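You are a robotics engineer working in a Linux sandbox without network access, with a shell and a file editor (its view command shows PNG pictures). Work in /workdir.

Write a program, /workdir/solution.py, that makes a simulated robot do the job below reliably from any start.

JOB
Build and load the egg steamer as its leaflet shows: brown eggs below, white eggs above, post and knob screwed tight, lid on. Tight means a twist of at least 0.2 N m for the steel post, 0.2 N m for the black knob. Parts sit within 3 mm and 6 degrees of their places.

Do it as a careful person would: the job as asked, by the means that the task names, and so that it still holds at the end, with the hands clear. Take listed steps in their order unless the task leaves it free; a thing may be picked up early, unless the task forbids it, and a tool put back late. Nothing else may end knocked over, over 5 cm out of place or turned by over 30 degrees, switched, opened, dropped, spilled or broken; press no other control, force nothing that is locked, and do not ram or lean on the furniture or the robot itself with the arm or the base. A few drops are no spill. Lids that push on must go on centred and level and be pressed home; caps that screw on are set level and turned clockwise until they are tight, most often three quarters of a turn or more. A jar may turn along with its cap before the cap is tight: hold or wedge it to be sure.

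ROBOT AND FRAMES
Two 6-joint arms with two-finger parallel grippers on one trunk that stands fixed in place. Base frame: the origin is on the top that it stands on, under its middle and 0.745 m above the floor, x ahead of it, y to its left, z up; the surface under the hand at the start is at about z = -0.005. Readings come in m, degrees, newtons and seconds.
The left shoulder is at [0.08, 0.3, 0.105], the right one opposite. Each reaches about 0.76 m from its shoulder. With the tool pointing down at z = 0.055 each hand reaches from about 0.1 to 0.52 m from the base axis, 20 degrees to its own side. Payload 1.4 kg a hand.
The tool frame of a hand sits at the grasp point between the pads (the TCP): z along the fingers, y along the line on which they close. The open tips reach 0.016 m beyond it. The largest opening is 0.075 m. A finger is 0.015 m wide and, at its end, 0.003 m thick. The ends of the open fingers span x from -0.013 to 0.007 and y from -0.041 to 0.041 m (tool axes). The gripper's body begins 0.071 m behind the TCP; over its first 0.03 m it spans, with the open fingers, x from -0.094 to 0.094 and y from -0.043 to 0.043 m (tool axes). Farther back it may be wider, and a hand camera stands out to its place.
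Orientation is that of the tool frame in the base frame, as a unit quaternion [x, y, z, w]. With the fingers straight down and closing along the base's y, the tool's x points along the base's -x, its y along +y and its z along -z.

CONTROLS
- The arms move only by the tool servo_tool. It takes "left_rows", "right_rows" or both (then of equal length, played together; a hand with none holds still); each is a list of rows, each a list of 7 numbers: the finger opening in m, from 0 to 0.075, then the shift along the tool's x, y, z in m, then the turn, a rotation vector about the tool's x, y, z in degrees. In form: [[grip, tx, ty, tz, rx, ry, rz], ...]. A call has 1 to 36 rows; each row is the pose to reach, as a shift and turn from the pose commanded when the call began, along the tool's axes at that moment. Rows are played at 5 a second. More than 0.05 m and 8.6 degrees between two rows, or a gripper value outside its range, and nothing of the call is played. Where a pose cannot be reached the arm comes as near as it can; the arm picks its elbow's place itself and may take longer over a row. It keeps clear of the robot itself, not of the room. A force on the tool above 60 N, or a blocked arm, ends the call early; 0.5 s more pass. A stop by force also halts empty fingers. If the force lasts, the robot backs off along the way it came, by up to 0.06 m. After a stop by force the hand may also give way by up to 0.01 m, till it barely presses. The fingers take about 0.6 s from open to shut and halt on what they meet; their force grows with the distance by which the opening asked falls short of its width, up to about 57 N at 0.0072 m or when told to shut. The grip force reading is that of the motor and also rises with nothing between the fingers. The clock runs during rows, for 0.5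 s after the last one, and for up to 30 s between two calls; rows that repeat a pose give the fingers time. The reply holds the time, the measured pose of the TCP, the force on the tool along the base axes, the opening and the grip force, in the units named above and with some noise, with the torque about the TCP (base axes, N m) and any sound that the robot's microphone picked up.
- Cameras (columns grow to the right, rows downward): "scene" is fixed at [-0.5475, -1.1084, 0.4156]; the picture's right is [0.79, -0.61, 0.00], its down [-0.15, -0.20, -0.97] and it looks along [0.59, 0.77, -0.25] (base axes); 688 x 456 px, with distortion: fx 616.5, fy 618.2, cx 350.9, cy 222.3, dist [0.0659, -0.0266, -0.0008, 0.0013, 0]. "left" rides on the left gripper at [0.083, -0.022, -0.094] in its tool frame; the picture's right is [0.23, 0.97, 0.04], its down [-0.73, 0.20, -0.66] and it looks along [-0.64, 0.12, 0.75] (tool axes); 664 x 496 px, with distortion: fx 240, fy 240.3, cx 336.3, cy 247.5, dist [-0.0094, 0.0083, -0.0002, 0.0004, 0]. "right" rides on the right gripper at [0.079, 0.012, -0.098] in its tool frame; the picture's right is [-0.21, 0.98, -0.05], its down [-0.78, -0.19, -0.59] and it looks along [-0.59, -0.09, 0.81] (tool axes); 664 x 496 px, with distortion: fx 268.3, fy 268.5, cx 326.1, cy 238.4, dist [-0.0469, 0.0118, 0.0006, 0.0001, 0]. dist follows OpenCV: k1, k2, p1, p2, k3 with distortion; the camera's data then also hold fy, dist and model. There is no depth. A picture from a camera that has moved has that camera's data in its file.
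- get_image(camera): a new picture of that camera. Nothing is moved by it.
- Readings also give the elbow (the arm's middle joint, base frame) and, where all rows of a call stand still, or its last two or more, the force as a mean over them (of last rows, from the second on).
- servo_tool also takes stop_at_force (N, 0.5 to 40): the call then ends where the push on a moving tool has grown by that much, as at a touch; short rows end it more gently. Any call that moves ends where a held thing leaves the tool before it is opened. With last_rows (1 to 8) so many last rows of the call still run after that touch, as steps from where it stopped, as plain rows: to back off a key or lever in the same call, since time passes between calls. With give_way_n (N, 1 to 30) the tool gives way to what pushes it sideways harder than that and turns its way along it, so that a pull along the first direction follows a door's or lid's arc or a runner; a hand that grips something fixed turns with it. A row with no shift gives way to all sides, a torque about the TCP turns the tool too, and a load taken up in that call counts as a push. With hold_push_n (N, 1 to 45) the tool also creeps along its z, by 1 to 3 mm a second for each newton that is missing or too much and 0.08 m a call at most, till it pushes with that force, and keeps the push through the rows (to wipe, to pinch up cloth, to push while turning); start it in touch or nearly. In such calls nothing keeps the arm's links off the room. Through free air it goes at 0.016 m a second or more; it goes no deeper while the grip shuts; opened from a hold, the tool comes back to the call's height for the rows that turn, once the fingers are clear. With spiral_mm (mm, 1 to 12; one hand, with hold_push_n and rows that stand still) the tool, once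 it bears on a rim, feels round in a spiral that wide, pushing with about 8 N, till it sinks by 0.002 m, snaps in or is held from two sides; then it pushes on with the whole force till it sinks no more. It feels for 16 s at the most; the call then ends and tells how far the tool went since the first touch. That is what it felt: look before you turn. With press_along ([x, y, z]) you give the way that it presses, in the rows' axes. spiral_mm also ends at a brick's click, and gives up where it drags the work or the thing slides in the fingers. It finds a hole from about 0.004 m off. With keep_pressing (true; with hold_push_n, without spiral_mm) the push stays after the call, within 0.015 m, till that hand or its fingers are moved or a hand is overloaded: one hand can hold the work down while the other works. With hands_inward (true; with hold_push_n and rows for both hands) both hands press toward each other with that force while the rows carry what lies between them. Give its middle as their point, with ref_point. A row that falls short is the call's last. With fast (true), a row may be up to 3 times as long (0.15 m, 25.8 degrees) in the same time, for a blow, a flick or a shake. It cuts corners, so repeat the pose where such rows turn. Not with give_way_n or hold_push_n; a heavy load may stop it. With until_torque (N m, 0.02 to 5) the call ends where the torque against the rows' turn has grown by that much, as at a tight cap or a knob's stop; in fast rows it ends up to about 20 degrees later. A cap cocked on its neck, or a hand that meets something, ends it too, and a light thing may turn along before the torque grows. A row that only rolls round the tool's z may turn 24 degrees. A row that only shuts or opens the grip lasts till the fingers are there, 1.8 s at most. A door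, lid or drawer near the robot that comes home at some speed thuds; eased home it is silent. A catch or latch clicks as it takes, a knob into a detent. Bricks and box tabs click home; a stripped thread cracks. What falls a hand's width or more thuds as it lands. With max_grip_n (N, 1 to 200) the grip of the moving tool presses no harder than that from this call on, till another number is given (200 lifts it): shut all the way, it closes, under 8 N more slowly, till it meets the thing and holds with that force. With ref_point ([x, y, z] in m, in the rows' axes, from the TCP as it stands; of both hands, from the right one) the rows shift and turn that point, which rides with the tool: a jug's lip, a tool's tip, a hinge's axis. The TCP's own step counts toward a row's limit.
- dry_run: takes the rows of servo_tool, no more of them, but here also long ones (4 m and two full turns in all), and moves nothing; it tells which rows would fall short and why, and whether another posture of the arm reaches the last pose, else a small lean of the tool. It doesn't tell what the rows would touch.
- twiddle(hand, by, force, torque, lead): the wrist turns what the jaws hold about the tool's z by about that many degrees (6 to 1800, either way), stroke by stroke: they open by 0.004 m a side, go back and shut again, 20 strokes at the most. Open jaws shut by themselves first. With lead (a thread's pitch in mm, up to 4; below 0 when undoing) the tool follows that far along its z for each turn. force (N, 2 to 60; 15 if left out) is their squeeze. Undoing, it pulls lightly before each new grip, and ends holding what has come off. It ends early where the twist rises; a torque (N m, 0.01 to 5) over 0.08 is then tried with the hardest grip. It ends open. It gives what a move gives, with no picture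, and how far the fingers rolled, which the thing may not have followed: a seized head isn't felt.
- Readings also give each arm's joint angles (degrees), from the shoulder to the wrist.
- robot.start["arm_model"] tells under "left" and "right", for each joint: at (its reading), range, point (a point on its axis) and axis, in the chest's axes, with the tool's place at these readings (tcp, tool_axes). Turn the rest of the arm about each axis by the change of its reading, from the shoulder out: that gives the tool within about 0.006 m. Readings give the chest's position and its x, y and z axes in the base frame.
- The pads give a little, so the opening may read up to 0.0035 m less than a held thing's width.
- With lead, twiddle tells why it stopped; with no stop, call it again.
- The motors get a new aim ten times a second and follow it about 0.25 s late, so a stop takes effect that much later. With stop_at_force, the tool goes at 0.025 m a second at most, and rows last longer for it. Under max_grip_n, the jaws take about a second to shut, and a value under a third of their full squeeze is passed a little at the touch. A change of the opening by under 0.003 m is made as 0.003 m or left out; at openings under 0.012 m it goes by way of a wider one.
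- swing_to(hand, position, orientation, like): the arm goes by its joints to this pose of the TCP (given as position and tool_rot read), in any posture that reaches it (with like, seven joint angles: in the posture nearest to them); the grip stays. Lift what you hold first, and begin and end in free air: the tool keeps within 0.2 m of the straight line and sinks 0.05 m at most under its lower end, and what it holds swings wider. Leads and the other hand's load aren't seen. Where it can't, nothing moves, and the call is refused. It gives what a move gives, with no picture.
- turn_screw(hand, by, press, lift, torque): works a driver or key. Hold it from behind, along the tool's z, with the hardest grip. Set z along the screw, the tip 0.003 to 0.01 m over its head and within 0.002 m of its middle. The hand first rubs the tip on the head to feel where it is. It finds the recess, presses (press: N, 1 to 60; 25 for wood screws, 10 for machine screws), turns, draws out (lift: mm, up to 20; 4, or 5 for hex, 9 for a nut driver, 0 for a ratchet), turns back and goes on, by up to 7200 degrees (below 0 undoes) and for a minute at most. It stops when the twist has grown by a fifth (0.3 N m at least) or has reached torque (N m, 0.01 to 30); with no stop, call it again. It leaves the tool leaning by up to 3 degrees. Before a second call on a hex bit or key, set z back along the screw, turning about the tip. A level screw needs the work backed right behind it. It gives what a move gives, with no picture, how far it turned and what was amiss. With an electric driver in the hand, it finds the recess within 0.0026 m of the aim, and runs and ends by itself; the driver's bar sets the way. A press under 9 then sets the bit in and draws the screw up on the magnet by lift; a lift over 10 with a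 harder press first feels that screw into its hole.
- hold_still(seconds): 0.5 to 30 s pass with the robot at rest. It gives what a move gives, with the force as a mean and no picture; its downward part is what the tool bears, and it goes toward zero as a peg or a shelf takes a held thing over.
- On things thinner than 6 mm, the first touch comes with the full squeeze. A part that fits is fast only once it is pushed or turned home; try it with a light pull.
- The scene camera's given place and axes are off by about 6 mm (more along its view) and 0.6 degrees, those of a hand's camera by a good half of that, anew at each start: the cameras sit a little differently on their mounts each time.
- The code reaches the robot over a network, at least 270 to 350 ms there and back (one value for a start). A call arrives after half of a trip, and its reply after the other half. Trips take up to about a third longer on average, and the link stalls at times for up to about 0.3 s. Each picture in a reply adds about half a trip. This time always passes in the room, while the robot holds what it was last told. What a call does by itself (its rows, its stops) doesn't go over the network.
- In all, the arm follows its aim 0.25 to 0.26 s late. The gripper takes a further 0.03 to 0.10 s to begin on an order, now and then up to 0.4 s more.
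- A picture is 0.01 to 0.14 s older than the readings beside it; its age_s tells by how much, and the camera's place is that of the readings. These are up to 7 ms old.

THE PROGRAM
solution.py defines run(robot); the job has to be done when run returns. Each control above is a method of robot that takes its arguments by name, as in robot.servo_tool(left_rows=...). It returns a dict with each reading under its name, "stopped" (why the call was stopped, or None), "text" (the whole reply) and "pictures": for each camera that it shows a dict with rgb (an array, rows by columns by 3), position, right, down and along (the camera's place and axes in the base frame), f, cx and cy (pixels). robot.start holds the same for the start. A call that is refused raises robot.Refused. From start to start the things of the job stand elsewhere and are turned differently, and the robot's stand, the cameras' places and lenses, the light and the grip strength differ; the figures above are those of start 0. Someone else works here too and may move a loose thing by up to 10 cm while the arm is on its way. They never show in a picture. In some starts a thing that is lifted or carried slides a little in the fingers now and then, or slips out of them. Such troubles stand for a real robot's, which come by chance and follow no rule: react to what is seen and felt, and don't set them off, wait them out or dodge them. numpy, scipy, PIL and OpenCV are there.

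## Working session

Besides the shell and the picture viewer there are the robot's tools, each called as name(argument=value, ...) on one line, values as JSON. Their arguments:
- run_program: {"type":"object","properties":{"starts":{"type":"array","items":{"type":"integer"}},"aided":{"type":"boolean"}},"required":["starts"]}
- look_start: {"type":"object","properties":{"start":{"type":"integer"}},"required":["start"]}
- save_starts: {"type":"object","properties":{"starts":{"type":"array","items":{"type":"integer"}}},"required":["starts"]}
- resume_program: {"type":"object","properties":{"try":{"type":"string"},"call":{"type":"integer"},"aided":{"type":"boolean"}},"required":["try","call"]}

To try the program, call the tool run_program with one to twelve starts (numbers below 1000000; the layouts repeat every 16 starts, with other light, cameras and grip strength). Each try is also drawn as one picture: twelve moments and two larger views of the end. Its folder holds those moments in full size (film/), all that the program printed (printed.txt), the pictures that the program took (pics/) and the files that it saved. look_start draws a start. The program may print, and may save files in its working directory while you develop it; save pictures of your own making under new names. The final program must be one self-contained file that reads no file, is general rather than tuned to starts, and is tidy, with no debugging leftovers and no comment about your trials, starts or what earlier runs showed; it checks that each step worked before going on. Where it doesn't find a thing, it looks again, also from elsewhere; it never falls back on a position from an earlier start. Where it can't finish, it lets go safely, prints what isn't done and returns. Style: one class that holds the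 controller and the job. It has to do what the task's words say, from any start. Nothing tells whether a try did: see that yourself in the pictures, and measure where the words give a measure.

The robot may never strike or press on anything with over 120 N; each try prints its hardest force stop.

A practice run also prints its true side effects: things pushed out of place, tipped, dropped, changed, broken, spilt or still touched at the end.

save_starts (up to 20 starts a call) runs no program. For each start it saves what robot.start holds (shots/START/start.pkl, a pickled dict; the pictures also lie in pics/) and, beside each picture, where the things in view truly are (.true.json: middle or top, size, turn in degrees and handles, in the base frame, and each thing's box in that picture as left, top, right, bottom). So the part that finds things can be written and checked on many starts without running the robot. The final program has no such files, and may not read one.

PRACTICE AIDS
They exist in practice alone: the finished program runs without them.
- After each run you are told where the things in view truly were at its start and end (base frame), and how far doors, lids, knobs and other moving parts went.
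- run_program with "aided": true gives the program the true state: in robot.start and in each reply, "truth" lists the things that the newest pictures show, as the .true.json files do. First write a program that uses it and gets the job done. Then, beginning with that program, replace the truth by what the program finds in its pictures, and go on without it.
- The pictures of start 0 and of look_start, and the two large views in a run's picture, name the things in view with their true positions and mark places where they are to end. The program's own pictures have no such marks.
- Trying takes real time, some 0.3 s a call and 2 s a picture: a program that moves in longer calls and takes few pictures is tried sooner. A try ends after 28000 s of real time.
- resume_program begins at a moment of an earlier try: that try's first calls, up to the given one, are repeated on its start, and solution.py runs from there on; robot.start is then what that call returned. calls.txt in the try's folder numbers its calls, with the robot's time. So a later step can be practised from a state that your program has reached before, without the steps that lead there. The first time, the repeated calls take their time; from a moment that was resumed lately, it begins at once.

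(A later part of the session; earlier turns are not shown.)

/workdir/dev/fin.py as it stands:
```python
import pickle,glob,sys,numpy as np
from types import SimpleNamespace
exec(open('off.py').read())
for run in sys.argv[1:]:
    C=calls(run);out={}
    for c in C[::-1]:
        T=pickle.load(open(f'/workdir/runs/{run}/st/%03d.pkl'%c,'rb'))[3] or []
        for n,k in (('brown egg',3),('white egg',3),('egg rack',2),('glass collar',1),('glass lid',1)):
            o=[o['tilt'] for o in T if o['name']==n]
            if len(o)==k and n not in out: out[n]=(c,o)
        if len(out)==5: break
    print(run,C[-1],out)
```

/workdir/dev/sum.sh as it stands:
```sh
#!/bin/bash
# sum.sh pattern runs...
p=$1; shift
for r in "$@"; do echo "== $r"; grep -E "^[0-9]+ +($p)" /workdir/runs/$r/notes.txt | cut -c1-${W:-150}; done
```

run_program(starts=[94,103,108,91,110,98], aided=true)

```text
start 94: the program ran to its end; ended at 1833 s after 761 calls; force stops 0; side effects: none; picture: runs/043_start94/film.png
truly, at the start (base frame, m): steamer base middle [0.259, 0.195, 0.031], turned 175.0 degrees; egg rack middle [0.299, -0.008, 0.008], turned 2.0 degrees; glass collar middle [0.494, 0.124, 0.041], turned -22.0 degrees; egg rack middle [0.659, 0.42, 0.008], turned -38.0 degrees; glass lid middle [0.457, -0.11, 0.042], turned 63.0 degrees; brown egg middle [0.505, 0.562, 0.029], turned 174.0 degrees; brown egg middle [0.239, 0.493, 0.029], turned 178.0 degrees; brown egg middle [0.342, 0.364, 0.036], turned -104.0 degrees; white egg middle [0.558, 0.284, 0.029], turned 9.0 degrees; white egg middle [0.239, 0.41, 0.029], turned -6.0 degrees; white egg middle [0.49, 0.339, 0.029], turned 15.0 degrees; steel post middle [0.169, -0.011, 0.01], turned 170.0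 degrees; black knob middle [0.132, -0.186, 0.013], turned -38.0 degrees; purple topping pot middle [0.298, -0.303, 0.024], turned 26.0 degrees; bamboo turntable middle [0.411, -0.457, 0.016], turned -117.0 degrees; yellow topping pot middle [0.195, -0.217, 0.024], turned 47.0 degrees
truly, at the end (base frame, m): steamer base middle [0.26, 0.196, 0.031], turned 147.0 degrees; egg rack middle [0.259, 0.196, 0.043], turned -33.0 degrees; glass collar middle [0.261, 0.197, 0.075], turned -11.0 degrees; egg rack middle [0.261, 0.196, 0.117], turned -44.0 degrees; glass lid middle [0.26, 0.198, 0.153], turned 80.0 degrees; white egg middle [0.25, 0.235, 0.13], turned -50.0 degrees; white egg middle [0.299, 0.186, 0.13], turned -91.0 degrees; white egg middle [0.233, 0.167, 0.13], turned 62.0 degrees; black knob middle [0.26, 0.196, 0.139], turned -148.0 degrees; green topping pot middle [0.138, -0.493, 0.024], turned 111.0 degrees; red topping pot middle [0.17, -0.342, 0.024], turned 68.0 degrees; blue topping pot middle [0.23, -0.462, 0.024], turned 80.0 degrees; carousel base middle [0.197, -0.576, 0.035], turned -102.0 degrees; purple topping pot middle [0.298, -0.303, 0.024], turned 26.0 degrees; yellow topping pot middle [0.195, -0.217, 0.024], turned 47.0 degrees; egg holder middle [0.395, 0.427, 0.008], turned -104.0 degrees

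start 103: the program ran to its end; ended at 1983 s after 891 calls; force stops 0; side effects: none; picture: runs/043_start103/film.png
truly, at the start (base frame, m): steamer base middle [0.302, 0.025, 0.026], turned -68.0 degrees; egg rack middle [0.227, -0.244, 0.005], turned -88.0 degrees; glass collar middle [0.478, -0.044, 0.035], turned -73.0 degrees; egg rack middle [0.391, 0.25, 0.005], turned -78.0 degrees; glass lid middle [0.472, -0.238, 0.036], turned 95.0 degrees; brown egg middle [0.169, -0.008, 0.024], turned -80.0 degrees; brown egg middle [0.307, 0.38, 0.024], turned -73.0 degrees; brown egg middle [0.1, 0.001, 0.024], turned -144.0 degrees; white egg middle [0.142, 0.388, 0.024], turned -133.0 degrees; white egg middle [0.488, 0.307, 0.024], turned 115.0 degrees; white egg middle [0.478, 0.07, 0.024], turned 73.0 degrees; steel post middle [0.206, -0.112, 0.007], turned -38.0 degrees; black knob middle [0.377, -0.403, 0.01], turned -154.0 degrees; yellow topping pot middle [0.365, -0.461, 0.023], turned 114.0 degrees; egg holder middle [0.233, 0.236, 0.006], turned 106.0 degrees; purple topping pot middle [0.492, -0.458, 0.023], turned 151.0 degrees
truly, at the end (base frame, m): steamer base middle [0.307, 0.027, 0.026], turned -68.0 degrees; egg rack middle [0.307, 0.027, 0.102], turned -19.0 degrees; glass collar middle [0.306, 0.027, 0.065], turned -84.0 degrees; egg rack middle [0.307, 0.026, 0.037], turned -128.0 degrees; glass lid middle [0.307, 0.027, 0.133], turned 133.0 degrees; white egg middle [0.296, -0.006, 0.114], turned 94.0 degrees; white egg middle [0.342, 0.034, 0.114], turned 122.0 degrees; white egg middle [0.284, 0.054, 0.114], turned 65.0 degrees; black knob middle [0.307, 0.027, 0.121], turned 68.0 degrees; red topping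 pot middle [0.323, -0.541, 0.023], turned 157.0 degrees; egg holder middle [0.233, 0.236, 0.006], turned 106.0 degrees; yellow topping pot middle [0.365, -0.461, 0.023], turned 114.0 degrees; green topping pot middle [0.387, -0.648, 0.023], turned 84.0 degrees; blue topping pot middle [0.456, -0.584, 0.023], turned 111.0 degrees; purple topping pot middle [0.492, -0.458, 0.023], turned 151.0 degrees

start 108: the program ran to its end; ended at 2264 s after 1000 calls; force stops 0; side effects: none; picture: runs/043_start108/film.png
truly, at the start (base frame, m): steamer base middle [0.196, -0.355, 0.026], turned -108.0 degrees; egg rack middle [0.09, -0.556, 0.005], turned -178.0 degrees; glass collar middle [0.347, -0.504, 0.035], turned -180.0 degrees; egg rack middle [0.437, -0.03, 0.005], turned -16.0 degrees; glass lid middle [0.381, -0.225, 0.036], turned 8.0 degrees; brown egg middle [0.407, 0.121, 0.024], turned -22.0 degrees; brown egg middle [0.024, -0.12, 0.024], turned -112.0 degrees; brown egg middle [0.147, -0.099, 0.024], turned -179.0 degrees; white egg middle [0.099, 0.02, 0.024], turned 22.0 degrees; white egg middle [0.194, 0.226, 0.024], turned 116.0 degrees; white egg middle [0.202, -0.217, 0.024], turned -21.0 degrees; steel post middle [0.232, -0.521, 0.007], turned -107.0 degrees; black knob middle [0.196, -0.606, 0.01], turned -40.0 degrees; egg steamer leaflet middle [0.609, -0.298, 0.134], turned -96.0 degrees; egg holder middle [0.266, 0.029, 0.005], turned -95.0 degrees
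truly, at the end (base frame, m): steamer base middle [0.193, -0.356, 0.026], turned -117.0 degrees; egg rack middle [0.193, -0.356, 0.037], turned -177.0 degrees; glass collar middle [0.193, -0.356, 0.066], turned -166.0 degrees; egg rack middle [0.193, -0.357, 0.103], turned -179.0 degrees; glass lid middle [0.193, -0.356, 0.135], turned -98.0 degrees; brown egg middle [0.191, -0.32, 0.049], turned 120.0 degrees; brown egg middle [0.163, -0.375, 0.049], turned -64.0 degrees; brown egg middle [0.225, -0.372, 0.049], turned 72.0 degrees; white egg middle [0.224, -0.374, 0.115], turned 14.0 degrees; white egg middle [0.192, -0.321, 0.115], turned -22.0 degrees; white egg middle [0.162, -0.375, 0.115], turned 11.0 degrees; steel post middle [0.193, -0.356, 0.082], turned 169.0 degrees; black knob middle [0.193, -0.356, 0.123], turned 133.0 degrees; yellow topping pot middle [0.103, -0.704, 0.022], turned 41.0 degrees; purple topping pot middle [0.222, -0.709, 0.022], turned 31.0 degrees; red topping pot middle [0.086, -0.771, 0.022], turned 51.0 degrees
Trouble: row 36 goes too far
Trouble: the right hand was stopped: stopped in row 4 (right hand): the held thing left the tool; the commanded pose is now the measured one

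start 91: the program ran to its end; ended at 1557 s after 678 calls; force stops 0; side effects: none; picture: runs/043_start91/film.png
truly, at the start (base frame, m): steamer base middle [0.318, 0.22, 0.025], turned -85.0 degrees; egg rack middle [0.288, -0.009, 0.001], turned -99.0 degrees; glass collar middle [0.451, -0.007, 0.035], turned 101.0 degrees; egg rack middle [0.546, 0.528, 0.001], turned -131.0 degrees; glass lid middle [0.483, 0.184, 0.036], turned -122.0 degrees; brown egg middle [0.15, 0.244, 0.023], turned 24.0 degrees; brown egg middle [0.157, 0.62, 0.023], turned 35.0 degrees; brown egg middle [0.379, 0.646, 0.023], turned 103.0 degrees; white egg middle [0.105, 0.468, 0.023], turned 48.0 degrees; white egg middle [0.198, 0.339, 0.023], turned 95.0 degrees; white egg middle [0.5, 0.388, 0.023], turned 118.0 degrees; steel post middle [0.104, 0.022, 0.003], turned -95.0 degrees; black knob middle [0.277, -0.148, 0.007], turned 145.0 degrees; purple topping pot middle [0.326, -0.226, 0.018], turned 44.0 degrees; bamboo turntable middle [0.483, -0.333, 0.008], turned -125.0 degrees; red topping pot middle [0.259, -0.279, 0.018], turned 65.0 degrees
truly, at the end (base frame, m): steamer base middle [0.317, 0.221, 0.025], turned -85.0 degrees; egg rack middle [0.317, 0.221, 0.038], turned -86.0 degrees; glass collar middle [0.317, 0.222, 0.07], turned 137.0 degrees; egg rack middle [0.317, 0.22, 0.112], turned 147.0 degrees; glass lid middle [0.319, 0.222, 0.148], turned -167.0 degrees; brown egg middle [0.276, 0.218, 0.051], turned 53.0 degrees; white egg middle [0.338, 0.254, 0.125], turned -24.0 degrees; white egg middle [0.335, 0.185, 0.125], turned -2.0 degrees; white egg middle [0.276, 0.222, 0.125], turned 95.0 degrees; black knob middle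 [0.317, 0.221, 0.134], turned -74.0 degrees; green topping pot middle [0.192, -0.403, 0.018], turned 36.0 degrees; blue topping pot middle [0.25, -0.358, 0.018], turned 70.0 degrees; egg holder middle [0.32, 0.491, 0.002], turned -93.0 degrees; red topping pot middle [0.259, -0.279, 0.018], turned 65.0 degrees; carousel base middle [0.298, -0.577, 0.026], turned -151.0 degrees; yellow topping pot middle [0.2, -0.212, 0.018], turned 82.0 degrees

start 110: the program ran to its end; ended at 1965 s after 822 calls; force stops 0; side effects: none; picture: runs/043_start110/film.png
truly, at the start (base frame, m): steamer base middle [0.259, 0.195, 0.031], turned 175.0 degrees; egg rack middle [0.299, -0.008, 0.008], turned 2.0 degrees; glass collar middle [0.494, 0.124, 0.041], turned -22.0 degrees; egg rack middle [0.659, 0.42, 0.008], turned -38.0 degrees; glass lid middle [0.457, -0.11, 0.042], turned 63.0 degrees; brown egg middle [0.505, 0.562, 0.029], turned 174.0 degrees; brown egg middle [0.239, 0.493, 0.029], turned 178.0 degrees; brown egg middle [0.342, 0.364, 0.036], turned -104.0 degrees; white egg middle [0.558, 0.284, 0.029], turned 9.0 degrees; white egg middle [0.239, 0.41, 0.029], turned -6.0 degrees; white egg middle [0.49, 0.339, 0.029], turned 15.0 degrees; steel post middle [0.168, -0.01, 0.01], turned 170.0 degrees; black knob middle [0.132, -0.186, 0.013], turned -38.0 degrees; purple topping pot middle [0.298, -0.303, 0.024], turned 26.0 degrees; bamboo turntable middle [0.411, -0.457, 0.016], turned -117.0 degrees; yellow topping pot middle [0.195, -0.217, 0.024], turned 47.0 degrees
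truly, at the end (base frame, m): steamer base middle [0.261, 0.197, 0.031], turned 157.0 degrees; egg rack middle [0.261, 0.196, 0.043], turned 39.0 degrees; glass collar middle [0.262, 0.197, 0.075], turned -10.0 degrees; egg rack middle [0.262, 0.197, 0.117], turned -93.0 degrees; glass lid middle [0.262, 0.198, 0.153], turned 83.0 degrees; brown egg middle [0.276, 0.234, 0.057], turned -57.0 degrees; white egg middle [0.222, 0.2, 0.13], turned -17.0 degrees; white egg middle [0.28, 0.162, 0.13], turned -85.0 degrees; white egg middle [0.284, 0.231, 0.13], turned 78.0 degrees; black knob middle [0.261, 0.197, 0.139], turned -147.0 degrees; green topping pot middle [0.138, -0.493, 0.024], turned 111.0 degrees; blue topping pot middle [0.23, -0.462, 0.024], turned 80.0 degrees; red topping pot middle [0.17, -0.342, 0.024], turned 68.0 degrees; carousel base middle [0.197, -0.576, 0.035], turned -102.0 degrees; purple topping pot middle [0.298, -0.303, 0.024], turned 26.0 degrees; yellow topping pot middle [0.195, -0.217, 0.024], turned 47.0 degrees

start 98: the program ran to its end; ended at 2002 s after 836 calls; force stops 0; side effects: none; picture: runs/043_start98/film.png
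truly, at the start (base frame, m): steamer base middle [0.278, 0.126, 0.028], turned -117.0 degrees; egg rack middle [0.158, -0.081, 0.007], turned 179.0 degrees; glass collar middle [0.483, -0.19, 0.038], turned 110.0 degrees; egg rack middle [0.448, 0.32, 0.007], turned 169.0 degrees; glass lid middle [0.469, 0.134, 0.039], turned -175.0 degrees; brown egg middle [0.197, 0.308, 0.027], turned 178.0 degrees; brown egg middle [0.426, 0.469, 0.027], turned 158.0 degrees; brown egg middle [0.138, 0.193, 0.027], turned 17.0 degrees; white egg middle [0.248, 0.533, 0.027], turned -159.0 degrees; white egg middle [0.318, 0.382, 0.033], turned -96.0 degrees; steel post middle [0.246, -0.235, 0.009], turned 99.0 degrees; black knob middle [0.097, 0.001, 0.012], turned -34.0 degrees; purple topping pot middle [0.345, -0.342, 0.025], turned 107.0 degrees; egg holder middle [0.285, 0.38, 0.008], turned -86.0 degrees; red topping pot middle [0.308, -0.434, 0.025], turned 81.0 degrees; bamboo turntable middle [0.466, -0.477, 0.017], turned -96.0 degrees
truly, at the end (base frame, m): steamer base middle [0.286, 0.128, 0.028], turned -127.0 degrees; egg rack middle [0.286, 0.128, 0.107], turned -142.0 degrees; glass collar middle [0.286, 0.128, 0.069], turned 149.0 degrees; egg rack middle [0.286, 0.129, 0.04], turned 111.0 degrees; glass lid middle [0.286, 0.128, 0.14], turned 145.0 degrees; brown egg middle [0.281, 0.092, 0.052], turned 21.0 degrees; brown egg middle [0.257, 0.152, 0.053], turned 94.0 degrees; white egg middle [0.323, 0.133, 0.12], turned 127.0 degrees; white egg middle [0.264, 0.157, 0.12], turned -153.0 degrees; white egg middle [0.272, 0.094, 0.12], turned -159.0 degrees; black knob middle [0.286, 0.128, 0.127], turned -21.0 degrees; yellow topping pot middle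 [0.198, -0.343, 0.025], turned 67.0 degrees; green topping pot middle [0.213, -0.539, 0.025], turned 53.0 degrees; red topping pot middle [0.308, -0.434, 0.025], turned 81.0 degrees; egg holder middle [0.283, 0.382, 0.008], turned -86.0 degrees; blue topping pot middle [0.32, -0.526, 0.025], turned 36.0 degrees
Trouble: the right hand was stopped: stopped in row 5 (right hand): the held thing left the tool; the commanded pose is now the measured one
Trouble: the left hand was stopped: stopped in row 7 (left hand): the held thing left the tool; the commanded pose is now the measured one
```

```bash
cd /workdir/dev && export OMP_NUM_THREADS=1 OPENBLAS_NUM_THREADS=1 && python3 fin.py 043_start94 043_start103 043_start108 043_start91 043_start110 043_start98; for s in 94 103 108 91 110 98; do echo == $s; grep -E "TROUBLE|TIGHT|PECKS|LEAN|STROKE" ../runs/043_start$s/printed.txt | cut -c1-170; done
```

```text
043_start94 756 {'brown egg': (756, [1, 1, 0]), 'white egg': (756, [1, 2, 1]), 'egg rack': (756, [0, 0]), 'glass collar': (756, [0]), 'glass lid': (756, [0])}
043_start103 886 {'brown egg': (886, [6, 2, 1]), 'white egg': (886, [2, 0, 3]), 'egg rack': (886, [0, 0]), 'glass collar': (886, [0]), 'glass lid': (886, [0])}
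043_start108 995 {'brown egg': (995, [1, 1, 0]), 'white egg': (995, [2, 1, 0]), 'egg rack': (995, [0, 0]), 'glass collar': (995, [0]), 'glass lid': (995, [0])}
043_start91 673 {'brown egg': (673, [0, 1, 0]), 'white egg': (673, [1, 3, 1]), 'egg rack': (673, [0, 0]), 'glass collar': (673, [0]), 'glass lid': (673, [0])}
043_start110 817 {'brown egg': (817, [3, 1, 1]), 'white egg': (817, [0, 1, 0]), 'egg rack': (817, [0, 0]), 'glass collar': (817, [0]), 'glass lid': (817, [0])}
043_start98 831 {'brown egg': (831, [0, 0, 1]), 'white egg': (831, [1, 0, 1]), 'egg rack': (831, [0, 0]), 'glass collar': (831, [0]), 'glass lid': (831, [0])}
== 94
== 103
== 108
== 91
== 110
== 98
```

```bash
cd /workdir/dev && cat s.sh; ls ../runs/043_start103 | head -40; cat devtail.py
```

```text
#!/bin/bash
W=${W:-120} /workdir/dev/sum.sh 'PICK.*RELAY|PICK.* ([5-9]|[0-9][0-9])\.[0-9]* lean|PECKS.* ([5-9]|[0-9][0-9])$|RELOC|RECHECK|TROUBLE|TIGHT|LEAN|LOST|STOPPED|ADRIFT|MOVED|ASIDE' "$@"
calls.txt
film
film.png
job_01_c42_t125.0.pkl
job_02_c74_t181.1.pkl
job_03_c109_t252.3.pkl
job_04_c239_t511.0.pkl
job_05_c251_t557.9.pkl
job_06_c295_t695.7.pkl
job_07_c334_t774.2.pkl
job_08_c366_t845.9.pkl
job_09_c378_t897.1.pkl
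job_10_c418_t978.1.pkl
job_11_c450_t1039.8.pkl
job_12_c478_t1092.0.pkl
job_13_c663_t1501.3.pkl
job_14_c676_t1549.5.pkl
job_15_c717_t1620.6.pkl
job_16_c763_t1675.9.pkl
job_17_c796_t1731.2.pkl
job_18_c855_t1905.9.pkl
job_19_c887_t1970.4.pkl
notes.txt
ov
pics
printed.txt
solution.py
st

# ---- dev only
import pickle,os,time,sys,traceback
np.set_printoptions(precision=2,suppress=True,linewidth=220)
LOG=open('notes.txt','w');CALLS=[0];TRUTH={};JOB=[None]
def note(*a):
    print(CALLS[0],*['%.2f'%x if isinstance(x,(float,np.floating)) else x for x in a],file=LOG,flush=True)
class Spy:
    def __init__(s,r): s.r=r;s.start=r.start;s.Refused=r.Refused
    def __getattr__(s,n):
        def f(**k):
            CALLS[0]+=1
            r=getattr(s.r,n)(**k);s.last=r
            if r.get('truth'):
                H=[t.name for t in JOB[0].things if t.bearer in list(SIDE)] if JOB[0] else []
                if len(r['truth'])==len(TRUTH.get('t',[])) and n!='get_image':
                    for a,b in zip(TRUTH['t'],r['truth']):
                        d=np.subtract(b['centre'],a['centre'])*1000
                        if a['name']==b['name'] and a['name'] not in H and 3.5<np.hypot(*d[:2])<120: note('MOVED',a['name'],a['centre'],d,b.get('tilt'))
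                TRUTH['t']=r['truth']
                if JOB[0] and len(JOB[0].seated('brown egg'))==3:
                    e=[o['tilt'] for o in r['truth'] if o['name']=='brown egg'];w=[o['tilt'] for o in r['truth'] if o['name']=='white egg']
                    b=[(o['centre'][:2],o['foot_top_z']) for o in r['truth'] if o['name']=='steamer base'];k=[o['centre'][:2] for o in r['truth'] if o['name']=='egg rack' and o['centre'][2]>.08]
                    note('EGGS',e,w,[o['yaw'] for o in r['truth'] if o['name']=='brown egg'],b,k)
            extra={a:b for a,b in r.items() if a not in('text','truth','pictures','time_s') and not a.startswith(('left_','right_','chest','left joints','right joints')) and b}
            if extra: note('EXTRA',n,extra)
            return r
        return f
def true_of(job,t):
    c=[o for o in TRUTH.get('t',[]) if o['name']==t.name]
    if not c: return None
    o=min(c,key=lambda o:np.linalg.norm(np.multiply(o['centre'],1000)-job.middle(t)))
    return [round(x*1000,1) for x in o['centre']],o['tilt'],o['yaw'],[round(x*1000,1) for x in o['foot_top_z']]
def screw_truth(job,t):
    a,b=true_of(job,t),true_of(job,job.base)
    return a and b and ('rel',(a[2]-b[2])%360,'z',a[3][0],'base',b[0][:2],b[2])
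def tell(job,*ts):
    for t in ts: note('  est',t.name,job.middle(t),'z0 %.1f tilt %.1f'%(job.where(t)[2,3],tilt(job.where(t))/DEG),'true',true_of(job,t))
def save(job,tag):
    d={k:v for k,v in job.__dict__.items() if k not in('robot','clutter_gaps','reading','latest','first_views')};d['first_views']={h:SimpleNamespace(**{k:x for k,x in v.__dict__.items() if k in('camera','focus','centre','lens','free')}) for h,v in job.first_views.items()};d['calls']=CALLS[0]
    pickle.dump(d,open(f'job_{tag}.pkl','wb'));note('SAVED',tag)
def load(robot,path):
    job=EggSteamerJob.__new__(EggSteamerJob);job.__dict__=pickle.load(open(path,'rb'));job.robot=robot;job.__dict__.setdefault('casts',{h:np.ones(3) for h in SIDE});job.set_clutter(job.clutter);job.take_reading(robot.start);CALLS[0]=job.calls
    return job
def overlay(job,v,k=2,gamma=.8):
    im=cv2.resize((255*(np.asarray(v.picture['rgb'])/255)**gamma).astype(np.uint8),None,fx=k,fy=k,interpolation=cv2.INTER_CUBIC)
    for t in job.things:
        M=inverse(job.camera(v))@job.where(t);L=job.visible_lines(v,t)(M,job.scale)
        for p in project(v,carry(M,L[:,:3]*job.scale)): cv2.circle(im,tuple((((p+.5)*k-.5)*16).astype(int)),18,(0,255,0),-1,cv2.LINE_AA,4)
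    return im if v.camera=='scene' else np.ascontiguousarray(im[::-1,::-1])
_view,_look=EggSteamerJob.view,EggSteamerJob.look
LAST=[None]
def view(s,c):
    LAST[0]=v=_view(s,c);JOB[0]=s;v.call=CALLS[0]
    if c in SIDE:
        d=untwist(inverse(tool_at(c,v.q)@s.mount[c])@v.given)
        if np.abs(d[3:]).max()>.25*DEG: note('CREEP',d[:3],d[3:]/DEG)
    if s.things:
        d={k:x for k,x in s.__dict__.items() if k not in('robot','clutter_gaps','reading','clutter','first_views','latest')}
        os.makedirs('st',exist_ok=True);pickle.dump((d,c,getattr(v,'sway',0),TRUTH.get('t')),open('st/%03d.pkl'%CALLS[0],'wb'))
    return v
def show_view(s,v):
    os.makedirs('ov',exist_ok=True);cv2.imwrite('ov/%03d.jpg'%v.call,overlay(s,v)[...,::-1]);return 'ov %d'%v.call
def look(s,h,*ts,**k):
    r=_look(s,h,*ts,**k);note('look',h,r);tell(s,*ts)
    os.makedirs('ov',exist_ok=True);cv2.imwrite('ov/%03d.jpg'%CALLS[0],overlay(s,LAST[0])[...,::-1])
    return r
EggSteamerJob.view,EggSteamerJob.look=view,look
def run(robot):
    try: experiment(Spy(robot))
    except Exception:
        note(traceback.format_exc());print(traceback.format_exc().splitlines()[-1])
```

```bash
cd /workdir/dev && cat sum.sh; W=150 ./s.sh 043_start94 043_start103 043_start108 043_start91 043_start110 043_start98 2>&1 | head -120
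```

```text
#!/bin/bash
# sum.sh pattern runs...
p=$1; shift
for r in "$@"; do echo "== $r"; grep -E "^[0-9]+ +($p)" /workdir/runs/$r/notes.txt | cut -c1-${W:-150}; done
== 043_start94
74 PICK steel post right 4.30 lean 90.00 RELAY
260 TIGHT steel post 0.30
374 LEAN [4 3 4 4] 0.7/1 0.7/1 0.7/0 ov 366
408 MOVED egg rack [0.659, 0.42, 0.008] [-41.  35.   0.] 0
409 RELOCATE egg rack [657.66 422.58   4.13] 0
455 RELOCATE black knob [ 133.59 -186.67   11.88] 0
491 PECKS black knob 5
559 TIGHT black knob 0.30
668 LEAN [2 4 4 4] 3.9/4 0.9/1 0.5/1 ov 660
713 LEAN [2 2 4 4] 0.1/1 0.9/1 1.2/1 ov 703
== 043_start103
238 TIGHT steel post 0.30
294 RECHECK brown egg 0.92 ov 283 ov 294
377 LEAN [3 4 4 2] 0.2/0 0.3/0 0.6/0 ov 368
394 MOVED glass collar [0.478, -0.044, 0.035] [-3.  3.  0.] 0
648 MOVED brown egg [0.339, 0.034, 0.049] [-1.  5.  0.] 5
648 MOVED brown egg [0.296, -0.009, 0.049] [6. 0. 0.] 2
648 MOVED brown egg [0.28, 0.05, 0.049] [-2. -3.  0.] 1
662 TIGHT black knob 0.31
808 LEAN [3 4 4 4] 4.5/5 1.0/0 2.2/3 ov 798
854 LEAN [2 4 4 4] 2.8/3 2.4/2 0.7/0 ov 843
== 043_start108
73 PICK steel post right 16.73 lean 90.00 RELAY
105 TROUBLE row 36 goes too far Traceback (most recent call last):
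112 PICK steel post left 8.07 lean 90.00 RELAY
176 PECKS steel post 10
441 TIGHT steel post 0.39
545 LEAN [4 4 4 4] 0.7/1 1.0/0 0.4/1 ov 538
576 PICK egg rack right 4.71 lean 16.00 RELAY
831 TIGHT black knob 0.30
944 LEAN [2 3 4 3] 1.6/1 2.8/2 0.2/0 ov 936
957 STOPPED [ 19.64  -8.42 123.58  31.75  20.12  31.24] [ 60.02 -32.11 100.4   85.21  -0.19  -0.28]
959 TROUBLE the right hand was stopped: stopped in row 4 (right hand): the held thing left the tool; the commanded pose is now the measured one 
961 MOVED glass lid [0.384, -0.223, 0.036] [-2. -8.  0.] 0
962 RELOCATE glass lid [ 397.35 -219.35   35.65] 0
== 043_start91
78 PICK steel post right 4.40 lean 90.00 RELAY
256 TIGHT steel post 0.39
377 LEAN [4 3 3 4] 0.6/0 0.5/0 0.4/0 ov 366
530 TIGHT black knob 0.30
633 LEAN [2 4 3 4] 1.0/1 0.7/1 1.1/1 ov 625
== 043_start110
74 PECKS egg rack 5
84 PICK steel post right 4.29 lean 90.00 RELAY
151 PECKS steel post 14
287 TIGHT steel post 0.31
415 LEAN [3 4 4 3] 1.6/1 2.3/3 1.1/1 ov 407
496 RELOCATE black knob [ 132.9  -186.23   12.23] 0
537 PECKS black knob 7
609 TIGHT black knob 0.30
739 LEAN [2 4 4 3] 0.7/0 0.9/0 3.5/4 ov 727
781 LEAN [1 3 3 4] 2.4/0 0.5/0 1.6/1 ov 773
== 043_start98
88 STOPPED [ 52.96  -3.37 126.83  61.82  21.3  -42.34] [ 60.29 -33.25 100.97  85.38  -0.31  -0.31]
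90 TROUBLE the right hand was stopped: stopped in row 5 (right hand): the held thing left the tool; the commanded pose is now the measured one 
93 RELOCATE steel post [ 251.61 -271.41   34.37] 0
271 TIGHT steel post 0.36
399 LEAN [3 4 4 4] 0.3/1 0.7/1 0.2/0 ov 387
445 PECKS glass collar 11
606 TIGHT black knob 0.31
680 MOVED white egg [0.266, 0.156, 0.123] [-3.  2. -3.] 5
725 LEAN [4 4 4 4] 1.3/1 2.5/1 5.2/5 ov 717
767 LEAN [3 4 4 4] 1.2/1 1.4/1 0.4/0 ov 755
784 STOPPED [-19.06  11.25  84.25  41.79  11.66  12.46] [-59.26 -33.17  99.45  84.92  -0.33   0.05]
786 TROUBLE the left hand was stopped: stopped in row 7 (left hand): the held thing left the tool; the commanded pose is now the measured one 
789 RELOCATE glass lid [477.76 130.98  37.15] 0
```

```bash
cd /workdir && awk '$1>=478 && $1<=663' runs/043_start103/notes.txt | grep -E "SPIN|ROLL|STROKE|IDLE|SHUT|EXTRA|STOP" | cut -c1-190 | head -120; grep -A22 "row 36 goes" runs/043_start108/notes.txt | cut -c1-200 | head -60
```

```text
478 STROKE left 120.00 16.00
488 IDLE 0.05
492 SPIN 120.00 7.06 [ 4.34  3.84 -1.63] ('rel', 213.0, 'z', 114.0, 'base', [304.0, 26.0], -74.0)
496 EXTRA servo_tool {'stopped': 'stopped in row 9 (left hand): the torque grew by the amount asked; the commanded pose is now the measured one', 'stopped in row 9 (left hand)': 'the torque 
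498 SPIN 90.00 10.24 [ 3.63  3.73 -2.71] ('rel', 113.0, 'z', 114.0, 'base', [304.0, 26.0], -74.0)
503 SHUT 20.80 51.10 [ 0.46  0.06 -3.23]
504 ROLL 5.00 -0.02 [1.5, -1.0, 15.2] ('rel', 108.0, 'z', 113.0, 'base', [304.0, 26.0], -74.0)
505 ROLL 26.00 0.00 [1.6, -1.9, 10.0] ('rel', 87.0, 'z', 113.0, 'base', [304.0, 26.0], -74.0)
506 ROLL 47.00 0.04 [-1.2, -1.7, 9.6] ('rel', 66.0, 'z', 113.0, 'base', [304.0, 26.0], -74.0)
507 ROLL 68.00 0.04 [-0.3, -1.8, 10.6] ('rel', 45.0, 'z', 113.0, 'base', [304.0, 26.0], -74.0)
508 ROLL 89.00 0.00 [-2.5, 1.3, 7.5] ('rel', 24.0, 'z', 113.0, 'base', [304.0, 26.0], -74.0)
509 ROLL 110.00 0.03 [-3.4, 2.3, 9.5] ('rel', 3.0, 'z', 113.0, 'base', [304.0, 26.0], -74.0)
510 ROLL 120.00 -0.02 [-4.2, 3.8, 8.1] ('rel', 353.0, 'z', 113.0, 'base', [304.0, 26.0], -74.0)
515 EXTRA servo_tool {'stopped': 'stopped in row 8 (left hand): the torque grew by the amount asked; the commanded pose is now the measured one', 'stopped in row 8 (left hand)': 'the torque 
517 SPIN 90.00 9.64 [ 3.53  2.72 -3.16] ('rel', 246.0, 'z', 113.0, 'base', [304.0, 26.0], -74.0)
521 SHUT 21.10 52.10 [-1.03 -0.55 -2.19]
522 ROLL 5.00 0.02 [2.2, -2.0, 17.5] ('rel', 242.0, 'z', 113.0, 'base', [304.0, 26.0], -74.0)
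523 ROLL 26.00 0.08 [0.6, 0.0, 10.1] ('rel', 221.0, 'z', 113.0, 'base', [304.0, 26.0], -74.0)
524 ROLL 47.00 0.00 [0.7, -2.2, 11.7] ('rel', 199.0, 'z', 113.0, 'base', [304.0, 26.0], -74.0)
525 ROLL 68.00 0.02 [-2.8, -0.1, 8.3] ('rel', 179.0, 'z', 113.0, 'base', [304.0, 26.0], -74.0)
526 ROLL 89.00 0.02 [-1.7, 1.0, 10.8] ('rel', 158.0, 'z', 113.0, 'base', [304.0, 26.0], -74.0)
527 ROLL 110.00 -0.02 [-3.5, 2.9, 8.2] ('rel', 137.0, 'z', 113.0, 'base', [304.0, 26.0], -74.0)
528 ROLL 120.00 0.05 [-2.8, 0.8, 9.9] ('rel', 127.0, 'z', 113.0, 'base', [304.0, 26.0], -74.0)
535 EXTRA servo_tool {'stopped': 'stopped in row 7 (left hand): the torque grew by the amount asked; the commanded pose is now the measured one', 'stopped in row 7 (left hand)': 'the torque 
537 SPIN 75.00 9.23 [ 3.25  4.18 -1.91] ('rel', 35.0, 'z', 112.0, 'base', [304.0, 26.0], -74.0)
542 SHUT 21.10 51.80 [ 0.05 -0.75 -2.36]
543 ROLL 5.00 0.05 [2.5, -1.1, 16.3] ('rel', 30.0, 'z', 112.0, 'base', [305.0, 26.0], -74.0)
544 ROLL 26.00 0.02 [0.2, -1.5, 9.7] ('rel', 9.0, 'z', 112.0, 'base', [305.0, 26.0], -74.0)
545 ROLL 47.00 0.01 [0.9, -1.8, 11.6] ('rel', 348.0, 'z', 112.0, 'base', [305.0, 26.0], -74.0)
546 ROLL 68.00 0.02 [-0.7, -0.8, 10.4] ('rel', 327.0, 'z', 112.0, 'base', [305.0, 26.0], -74.0)
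547 ROLL 89.00 0.01 [-2.0, 2.7, 10.5] ('rel', 306.0, 'z', 112.0, 'base', [305.0, 26.0], -74.0)
548 ROLL 110.00 0.03 [-2.6, 2.3, 9.7] ('rel', 285.0, 'z', 112.0, 'base', [305.0, 26.0], -74.0)
549 ROLL 120.00 -0.03 [-5.7, 5.6, 6.7] ('rel', 274.0, 'z', 112.0, 'base', [305.0, 26.0], -74.0)
557 EXTRA servo_tool {'stopped': 'stopped in row 9 (left hand): the torque grew by the amount asked; the commanded pose is now the measured one', 'stopped in row 9 (left hand)': 'the torque 
559 SPIN 90.00 11.27 [ 3.55  3.36 -3.89] ('rel', 170.0, 'z', 112.0, 'base', [305.0, 26.0], -74.0)
565 SHUT 21.10 51.10 [ 0.4  -0.27 -2.42]
566 ROLL 5.00 0.06 [1.4, 0.2, 15.4] ('rel', 166.0, 'z', 112.0, 'base', [305.0, 26.0], -74.0)
567 ROLL 26.00 0.03 [1.9, -1.4, 11.6] ('rel', 145.0, 'z', 112.0, 'base', [305.0, 26.0], -74.0)
568 ROLL 47.00 0.02 [2.0, -1.5, 11.5] ('rel', 124.0, 'z', 112.0, 'base', [305.0, 26.0], -74.0)
569 ROLL 68.00 0.03 [-0.4, 1.3, 10.1] ('rel', 103.0, 'z', 112.0, 'base', [305.0, 26.0], -74.0)
570 ROLL 89.00 0.07 [-2.6, 1.8, 7.4] ('rel', 82.0, 'z', 112.0, 'base', [305.0, 26.0], -74.0)
571 ROLL 110.00 -0.01 [-4.0, 3.8, 8.1] ('rel', 60.0, 'z', 111.0, 'base', [305.0, 26.0], -74.0)
572 ROLL 120.00 0.00 [-4.2, 3.3, 7.3] ('rel', 50.0, 'z', 111.0, 'base', [305.0, 26.0], -74.0)
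577 SPIN 120.00 8.08 [ 3.94  4.71 -1.07] ('rel', 291.0, 'z', 111.0, 'base', [305.0, 26.0], -74.0)
584 EXTRA servo_tool {'stopped': 'stopped in row 8 (left hand): the torque grew by the amount asked; the commanded pose is now the measured one', 'stopped in row 8 (left hand)': 'the torque 
586 SPIN 90.00 10.97 [ 3.32  2.87 -3.34] ('rel', 182.0, 'z', 111.0, 'base', [305.0, 26.0], -74.0)
591 SHUT 21.10 51.20 [-0.84 -0.66 -1.71]
592 ROLL 5.00 -0.02 [2.0, -1.8, 17.3] ('rel', 177.0, 'z', 111.0, 'base', [305.0, 26.0], -74.0)
593 ROLL 26.00 0.03 [3.5, -3.1, 13.0] ('rel', 157.0, 'z', 111.0, 'base', [305.0, 26.0], -74.0)
594 ROLL 47.00 0.05 [0.6, -2.5, 11.4] ('rel', 136.0, 'z', 111.0, 'base', [305.0, 26.0], -74.0)
595 ROLL 68.00 0.03 [-1.7, 1.9, 9.1] ('rel', 115.0, 'z', 111.0, 'base', [305.0, 26.0], -74.0)
596 ROLL 89.00 -0.01 [-1.9, 0.1, 12.9] ('rel', 94.0, 'z', 111.0, 'base', [305.0, 26.0], -74.0)
597 ROLL 110.00 0.02 [-4.8, 3.2, 8.5] ('rel', 73.0, 'z', 111.0, 'base', [305.0, 26.0], -74.0)
598 ROLL 120.00 0.01 [-4.2, 3.0, 7.8] ('rel', 63.0, 'z', 111.0, 'base', [305.0, 26.0], -74.0)
603 EXTRA servo_tool {'stopped': 'stopped in row 8 (left hand): the torque grew by the amount asked; the commanded pose is now the measured one', 'stopped in row 8 (left hand)': 'the torque 
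605 SPIN 90.00 10.79 [ 4.44  4.41 -2.92] ('rel', 321.0, 'z', 110.0, 'base', [305.0, 26.0], -74.0)
613 SHUT 21.10 51.10 [ 0.96 -0.45 -1.21]
614 ROLL 5.00 0.01 [-0.4, 0.7, 14.7] ('rel', 317.0, 'z', 110.0, 'base', [305.0, 26.0], -74.0)
615 ROLL 26.00 0.04 [3.9, -1.1, 12.4] ('rel', 296.0, 'z', 110.0, 'base', [305.0, 26.0], -74.0)
616 ROLL 47.00 0.07 [1.4, 1.4, 9.4] ('rel', 275.0, 'z', 110.0, 'base', [305.0, 26.0], -74.0)
617 ROLL 68.00 0.08 [3.1, -2.4, 13.3] ('rel', 254.0, 'z', 110.0, 'base', [305.0, 26.0], -74.0)
618 ROLL 89.00 0.03 [0.1, 1.7, 10.7] ('rel', 233.0, 'z', 110.0, 'base', [305.0, 26.0], -74.0)
619 ROLL 110.00 0.04 [-3.8, 3.7, 9.0] ('rel', 212.0, 'z', 110.0, 'base', [305.0, 26.0], -74.0)
620 ROLL 120.00 0.00 [-2.2, 2.9, 9.1] ('rel', 202.0, 'z', 110.0, 'base', [305.0, 26.0], -74.0)
625 SPIN 120.00 8.69 [ 4.03  5.32 -1.87] ('rel', 82.0, 'z', 110.0, 'base', [305.0, 26.0], -74.0)
629 EXTRA servo_tool {'stopped': 'stopped in row 7 (left hand): the torque grew by the amount asked; the commanded pose is now the measured one', 'stopped in row 7 (left hand)': 'the torque 
631 SPIN 75.00 9.17 [ 3.27  2.93 -2.85] ('rel', 352.0, 'z', 110.0, 'base', [305.0, 26.0], -74.0)
636 SHUT 21.50 50.80 [ 0.28 -0.76 -1.6 ]
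637 ROLL 5.00 0.01 [1.1, -0.9, 17.1] ('rel', 348.0, 'z', 109.0, 'base', [305.0, 26.0], -74.0)
638 ROLL 26.00 0.08 [2.9, -2.6, 13.6] ('rel', 326.0, 'z', 109.0, 'base', [305.0, 26.0], -74.0)
639 ROLL 47.00 0.02 [3.2, -2.7, 12.8] ('rel', 306.0, 'z', 109.0, 'base', [305.0, 26.0], -74.0)
640 ROLL 68.00 0.04 [-1.4, -1.1, 11.8] ('rel', 284.0, 'z', 109.0, 'base', [305.0, 26.0], -74.0)
641 ROLL 89.00 -0.01 [-2.6, 1.7, 7.1] ('rel', 264.0, 'z', 109.0, 'base', [305.0, 26.0], -74.0)
642 ROLL 110.00 0.02 [-4.4, 4.4, 9.0] ('rel', 242.0, 'z', 109.0, 'base', [305.0, 26.0], -74.0)
643 ROLL 120.00 0.01 [-2.4, 2.5, 8.4] ('rel', 232.0, 'z', 109.0, 'base', [305.0, 26.0], -74.0)
648 EXTRA servo_tool {'stopped': 'stopped in row 7 (left hand): the torque grew by the amount asked; the commanded pose is now the measured one', 'stopped in row 7 (left hand)': 'the torque 
650 SPIN 60.00 10.78 [ 2.89  3.77 -3.19] ('rel', 158.0, 'z', 109.0, 'base', [306.0, 26.0], -67.0)
654 SHUT 21.10 51.00 [ 0.15 -0.65 -1.09]
655 ROLL 5.00 0.18 [-0.6, 1.5, 18.5] ('rel', 155.0, 'z', 109.0, 'base', [306.0, 26.0], -67.0)
656 ROLL 10.00 0.24 [1.1, -0.2, 20.6] ('rel', 150.0, 'z', 109.0, 'base', [306.0, 26.0], -67.0)
657 ROLL 15.00 0.28 [1.2, -1.1, 23.5] ('rel', 145.0, 'z', 109.0, 'base', [306.0, 26.0], -67.0)
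658 ROLL 20.00 0.31 [0.0, -0.3, 25.6] ('rel', 141.0, 'z', 109.0, 'base', [306.0, 26.0], -67.0)
659 ROLL 25.00 0.42 [-0.4, 1.3, 26.4] ('rel', 136.0, 'z', 109.0, 'base', [306.0, 26.0], -67.0)
105 TROUBLE row 36 goes too far Traceback (most recent call last):
  File "solution.py", line 2106, in attempt
    step(*arguments)
    ~~~~^^^^^^^^^^^^
  File "solution.py", line 1929, in start_screw
    plan = self.fetch(name, [self.seat(kind, self.base, pose(Z * SEAT_HEIGHTS[kind]))])
  File "solution.py", line 1863, in fetch
    self.errand = self.next_plan(name, seats)
                  ~~~~~~~~~~~~~~^^^^^^^^^^^^^
  File "solution.py", line 1852, in next_plan
    plan = self.choose(loose, seats)
  File "solution.py", line 1520, in choose
    plans = [[self.plan(thing, seat) for seat in seats] for thing in things]
              ~~~~~~~~~^^^^^^^^^^^^^
  File "solution.py", line 1452, in plan
    cost += self.hindrance(hand, tool, self.jaw_gap(thing))
            ~~~~~~~~~~~~~~^^^^^^^^^^^^^^^^^^^^^^^^^^^^^^^^^
  File "solution.py", line 1313, in hindrance
    text = self.robot.dry_run(**{hand + '_rows': rows})['text']
           ~~~~~~~~~~~~~~~~~~^^^^^^^^^^^^^^^^^^^^^^^^^^
  File "solution.py", line 2136, in f
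    r=getattr(s.r,n)(**k);s.last=r
--
Refused: row 36 goes too far

107 path 0 112.95 True True
110 EXTRA dry_run {'right hand would fall short': 'row 12, 13, 14, 15, 16, 17, 28, 29, 36 (row 12: the arm would meet the other arm; short by 0.008 m and 13.0 degrees; another posture of the arm reach
110 ASKED right [141.24  81.64  14.45] [ 0.65 -0.21 -0.73] 162.00 -14.16 x..........xx......x right hand would fall short: row 12, 13, 14, 15, 16, 17, 28, 29, 36 (row 12: the arm would meet the other 
111 EXTRA dry_run {'right hand would fall short': 'row 8, 9, 10, 11, 12, 13, 14, 15, 16, 17, 18, 19, 20, 21, 22, 23, 24, 25, 26, 27, 28, 29, 30, 31, 32, 33, 34, 35, 36 (row 8: the arm would meet the o
111 ASKED right [141.48  81.56  14.68] [ 0.63 -0.2  -0.75] -18.00 -30.03 xxxxxxxxxxxxxxxxxxxx right hand would fall short: row 8, 9, 10, 11, 12, 13, 14, 15, 16, 17, 18, 19, 20, 21, 22, 23, 24, 25, 26,
112 EXTRA dry_run {'left hand would fall short': 'row 12, 13, 14, 15, 16, 17, 18, 19, 20, 21, 22, 23, 24, 25, 26, 27, 28, 29, 30, 31, 32, 33, 34, 35, 36 (row 12: the arm would meet the other arm; shor
112 ASKED left [141.48  81.56  14.68] [ 0.63 -0.2  -0.75] -18.00 3.43 xxxxxxxxxxxxxxxxxxxx left hand would fall short: row 12, 13, 14, 15, 16, 17, 18, 19, 20, 21, 22, 23, 24, 25, 26, 27, 28, 29, 30, 3
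112 PICK steel post left 8.07 lean 90.00 RELAY
112 path 0 1702.91 True True
114 path 0 1102.54 True True
116  sight steel post 0.30 0.63 1.00 1.26
116  sight steel post 2.50 0.63 1.00 1.42
116  sight steel post 8 0.63 1.00 0.79
116  sight brown egg 0.30 0.98 1.00 1.06
116  sight white egg 0.30 0.93 1.00 1.51
116  sight white egg 0.30 0.85 1.00 1.49
116  sight white egg 2.50 0.85 1.00 0.47
116  sight white egg 8 0.85 1.00 0.18
116 look left [True, True, True, True]
116   est steel post [148.39  81.31   7.18] z0 9.3 tilt 93.5 true ([144.0, 80.0, 6.0], 92, 78.0, [-10.0, 23.0])
116   est brown egg [147.07 -96.61  24.65] z0 24.6 tilt 0.1 true ([147.0, -99.0, 24.0], 0, -179.0, [-3.0, 51.0])
```

```bash
cd /workdir && awk '$1>=377 && $1<=890' runs/043_start103/notes.txt | grep -E "EGGS|STEP" | cut -c1-60 | awk '{k=$3$4$5; if (k!=p || $2=="STEP") print; p=k}' | head -60; for s in 94 108 91 110 98; do echo == $s; grep -E "SPIN|STROKE" runs/043_start$s/notes.txt | cut -c1-40 | awk '{printf "%s:%s ", $2=="SPIN"?"":$3"/"$5, $2=="SPIN"?$3:$4} END{print ""}'; done; grep -n "def hindrance" -A 32 src/*.py
```

```text
377 EGGS [0, 0, 0] [0, 0, 0] [-17.0, 176.0, 38.0] [([0.304, 
378 STEP the collar 897.10 07:55:55 MB 319 cpu 112.67
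379 EGGS [0, 0, 0] [0, 0, 0] [-17.0, 176.0, 38.0] [([0.304, 
418 STEP the upper rack 978.10 07:57:02 MB 319 cpu 116.68
419 EGGS [0, 0, 0] [0, 0, 0] [-17.0, 176.0, 38.0] [([0.304, 
442 EGGS [0, 1, 0] [0, 0, 0] [-17.0, 176.0, 38.0] [([0.304, 
450 STEP setting the knob on the post 1039.80 07:57:54 MB 31
451 EGGS [0, 1, 0] [0, 0, 0] [-17.0, 176.0, 38.0] [([0.304, 
472 EGGS [0, 0, 0] [0, 0, 0] [-17.0, 176.0, 38.0] [([0.304, 
473 EGGS [0, 1, 0] [0, 0, 0] [-17.0, 176.0, 38.0] [([0.304, 
478 STEP tightening the knob 1092.00 07:58:45 MB 319 cpu 123
479 EGGS [0, 1, 0] [0, 0, 0] [-17.0, 176.0, 38.0] [([0.304, 
577 EGGS [0, 2, 0] [0, 0, 0] [-18.0, 176.0, 37.0] [([0.305, 
585 EGGS [3, 2, 0] [0, 0, 0] [-21.0, 176.0, 37.0] [([0.305, 
603 EGGS [2, 2, 0] [0, 0, 0] [-21.0, 176.0, 37.0] [([0.305, 
605 EGGS [3, 2, 0] [0, 0, 0] [-21.0, 176.0, 37.0] [([0.305, 
629 EGGS [4, 2, 1] [0, 0, 0] [-22.0, 176.0, 37.0] [([0.305, 
638 EGGS [4, 2, 0] [0, 0, 0] [-22.0, 176.0, 36.0] [([0.305, 
639 EGGS [4, 2, 1] [0, 0, 0] [-22.0, 176.0, 36.0] [([0.305, 
642 EGGS [5, 2, 1] [0, 0, 0] [-22.0, 176.0, 36.0] [([0.305, 
663 STEP finding the upper rack's holes 1501.30 08:06:01 MB 
664 EGGS [5, 2, 1] [0, 0, 0] [-16.0, -178.0, 43.0] [([0.306,
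676 STEP a white egg 1549.50 08:06:31 MB 319 cpu 131.47
677 EGGS [5, 2, 1] [0, 0, 0] [-16.0, -178.0, 43.0] [([0.306,
717 STEP a white egg 1620.60 08:07:39 MB 319 cpu 139.04
718 EGGS [5, 2, 1] [0, 0, 3] [-17.0, -178.0, 42.0] [([0.307,
760 EGGS [6, 2, 1] [0, 0, 3] [-17.0, -178.0, 42.0] [([0.307,
763 STEP a white egg 1675.90 08:08:30 MB 319 cpu 145.60
764 EGGS [6, 2, 1] [0, 0, 3] [-17.0, -178.0, 42.0] [([0.307,
796 STEP standing the white eggs upright 1731.20 08:09:16 MB
797 EGGS [6, 2, 1] [5, 0, 3] [-17.0, -178.0, 42.0] [([0.307,
855 STEP the lid 1905.90 08:11:16 MB 319 cpu 162.07
856 EGGS [6, 2, 1] [2, 0, 3] [-17.0, -178.0, 42.0] [([0.307,
== 94
left/0.00:168.00 left/0.00:168.00 :168.00 :168.00 :168.00 :168.00 :168.00 :168.00 :168.00 :168.00 :168.00 :168.00 :168.00 :137.45 
== 108
right/0.00:96.00 right/8.00:96.00 right/8.00:48.00 :48.00 :48.00 :48.00 :48.00 :48.00 :48.00 :48.00 :48.00 :48.00 :48.00 :48.00 :48.00 :48.00 :48.00 :48.00 :48.00 :48.00 :48.00 :48.00 :48.00 :48.00 :48.00 :48.00 :48.00 :48.00 :48.00 :48.00 :48.00 :48.00 :48.00 :48.00 :48.00 :48.00 :48.00 :48.00 :48.00 :48.00 :48.00 :48.00 :48.00 :48.00 :48.00 :48.00 :48.00 :48.00 :48.00 :48.00 :48.00 :48.00 :24.00 
== 91
left/0.00:168.00 left/0.00:168.00 :168.00 :168.00 :168.00 :168.00 :168.00 :168.00 :168.00 :168.00 :168.00 :168.00 :168.00 :168.00 :30.55 
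== 110
left/0.00:168.00 left/0.00:168.00 :168.00 :168.00 :168.00 :168.00 :168.00 :168.00 :168.00 :168.00 :168.00 :168.00 :168.00 :137.45 
== 98
left/0.00:168.00 left/8.00:144.00 :144.00 :144.00 :144.00 :144.00 :144.00 :144.00 :144.00 :144.00 :144.00 :144.00 :144.00 :144.00 :144.00 :144.00 :144.00 :144.00 :144.00 :144.00 :28.80 
src/g_plan.py:56:    def hindrance(self, hand, tool, opening):
src/g_plan.py-57-        """The cost of how closely the robot's own guard hems in a tool pose; near its body a dry run tells."""
src/g_plan.py-58-        descent = raised(tool, np.array([110, 85, 60, 30, 0]))
src/g_plan.py-59-        wobbles = [T @ twist(way * size) for T in descent[:2:-1]
src/g_plan.py-60-                   for size in np.diag([4, 4, 0, 3 * DEG, 3 * DEG, 3 * DEG])[[0, 1, 4, 5]] for way in (1, -1)]
src/g_plan.py-61-        q = np.clip(self.joints(hand, np.concatenate([descent, wobbles])), JOINT_LOW, JOINT_HIGH)
src/g_plan.py-62-        points, radii = self.body(hand, q[2:5], opening)
src/g_plan.py-63-        if (self.robot_gap(hand, q[2:5], points, posture(OTHER[hand], *PARKED)) - radii).min() > 10:
src/g_plan.py-64-            return 0
src/g_plan.py-65-        for known, cost in self.asked[hand]:
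src/g_plan.py-66-            if np.abs(known - q[4]).max() < DEG / 2:
src/g_plan.py-67-                return cost
src/g_plan.py-68-        if abs(self.jaws[hand] - opening) > 1:
src/g_plan.py-69-            self.set_jaws(hand, opening)
src/g_plan.py-70-        rows = self.rows(hand, [*np.linspace(self.aim[hand], q[0], 16), *q[1:]])
src/g_plan.py-71-        text = self.robot.dry_run(**{hand + '_rows': rows})['text']
src/g_plan.py-72-        short = np.isin(np.arange(17, 37), [int(row) for row in re.findall(r'\d+', text.split('(')[0])])
src/g_plan.py-73-        note('ASKED', hand, tool[:3, 3], tool[:3, 2], bearing(tool[:3, 0]) / DEG, (self.robot_gap(hand, q[2:5], points, posture(OTHER[hand], *PARKED)) - radii).min(), ''.join('.x'[int(s)] for s in short), text[:250])
src/g_plan.py-74-        self.asked[hand].append((q[4], np.inf if short[2:4].any() else 1.5 * short.sum()))
src/g_plan.py-75-        return self.asked[hand][-1][1]
src/g_plan.py-76-
src/g_plan.py-77-    def room(self, hand, q, floor):
src/g_plan.py-78-        """How much room an open hand, its load and its arm have in each posture, also over a level floor."""
src/g_plan.py-79-        points, radii = self.body(hand, q, 75, self.held(hand))
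src/g_plan.py-80-        others = [thing for thing in self.things if thing.bearer != hand]
src/g_plan.py-81-        return (np.min([self.gap_to(others, points), self.clutter_gap(points), points[..., 2] - self.table - floor,
src/g_plan.py-82-                        self.robot_gap(hand, q, points, posture(OTHER[hand], *PARKED))], 0) - radii).min(1)
src/g_plan.py-83-
src/g_plan.py-84-    def standoff(self, hand, tool, distance):
src/g_plan.py-85-        """A posture up to this far back and up from a tool pose."""
src/g_plan.py-86-        backs = pose(np.outer(np.linspace(distance, 0, 6), unit(Z - tool[:3, 2])))
src/g_plan.py-87-        q = np.clip(self.joints(hand, backs @ tool), JOINT_LOW, JOINT_HIGH)
src/g_plan.py-88-        return q[np.argmax(np.minimum(self.room(hand, q, 0), 20) - np.arange(6))]
```

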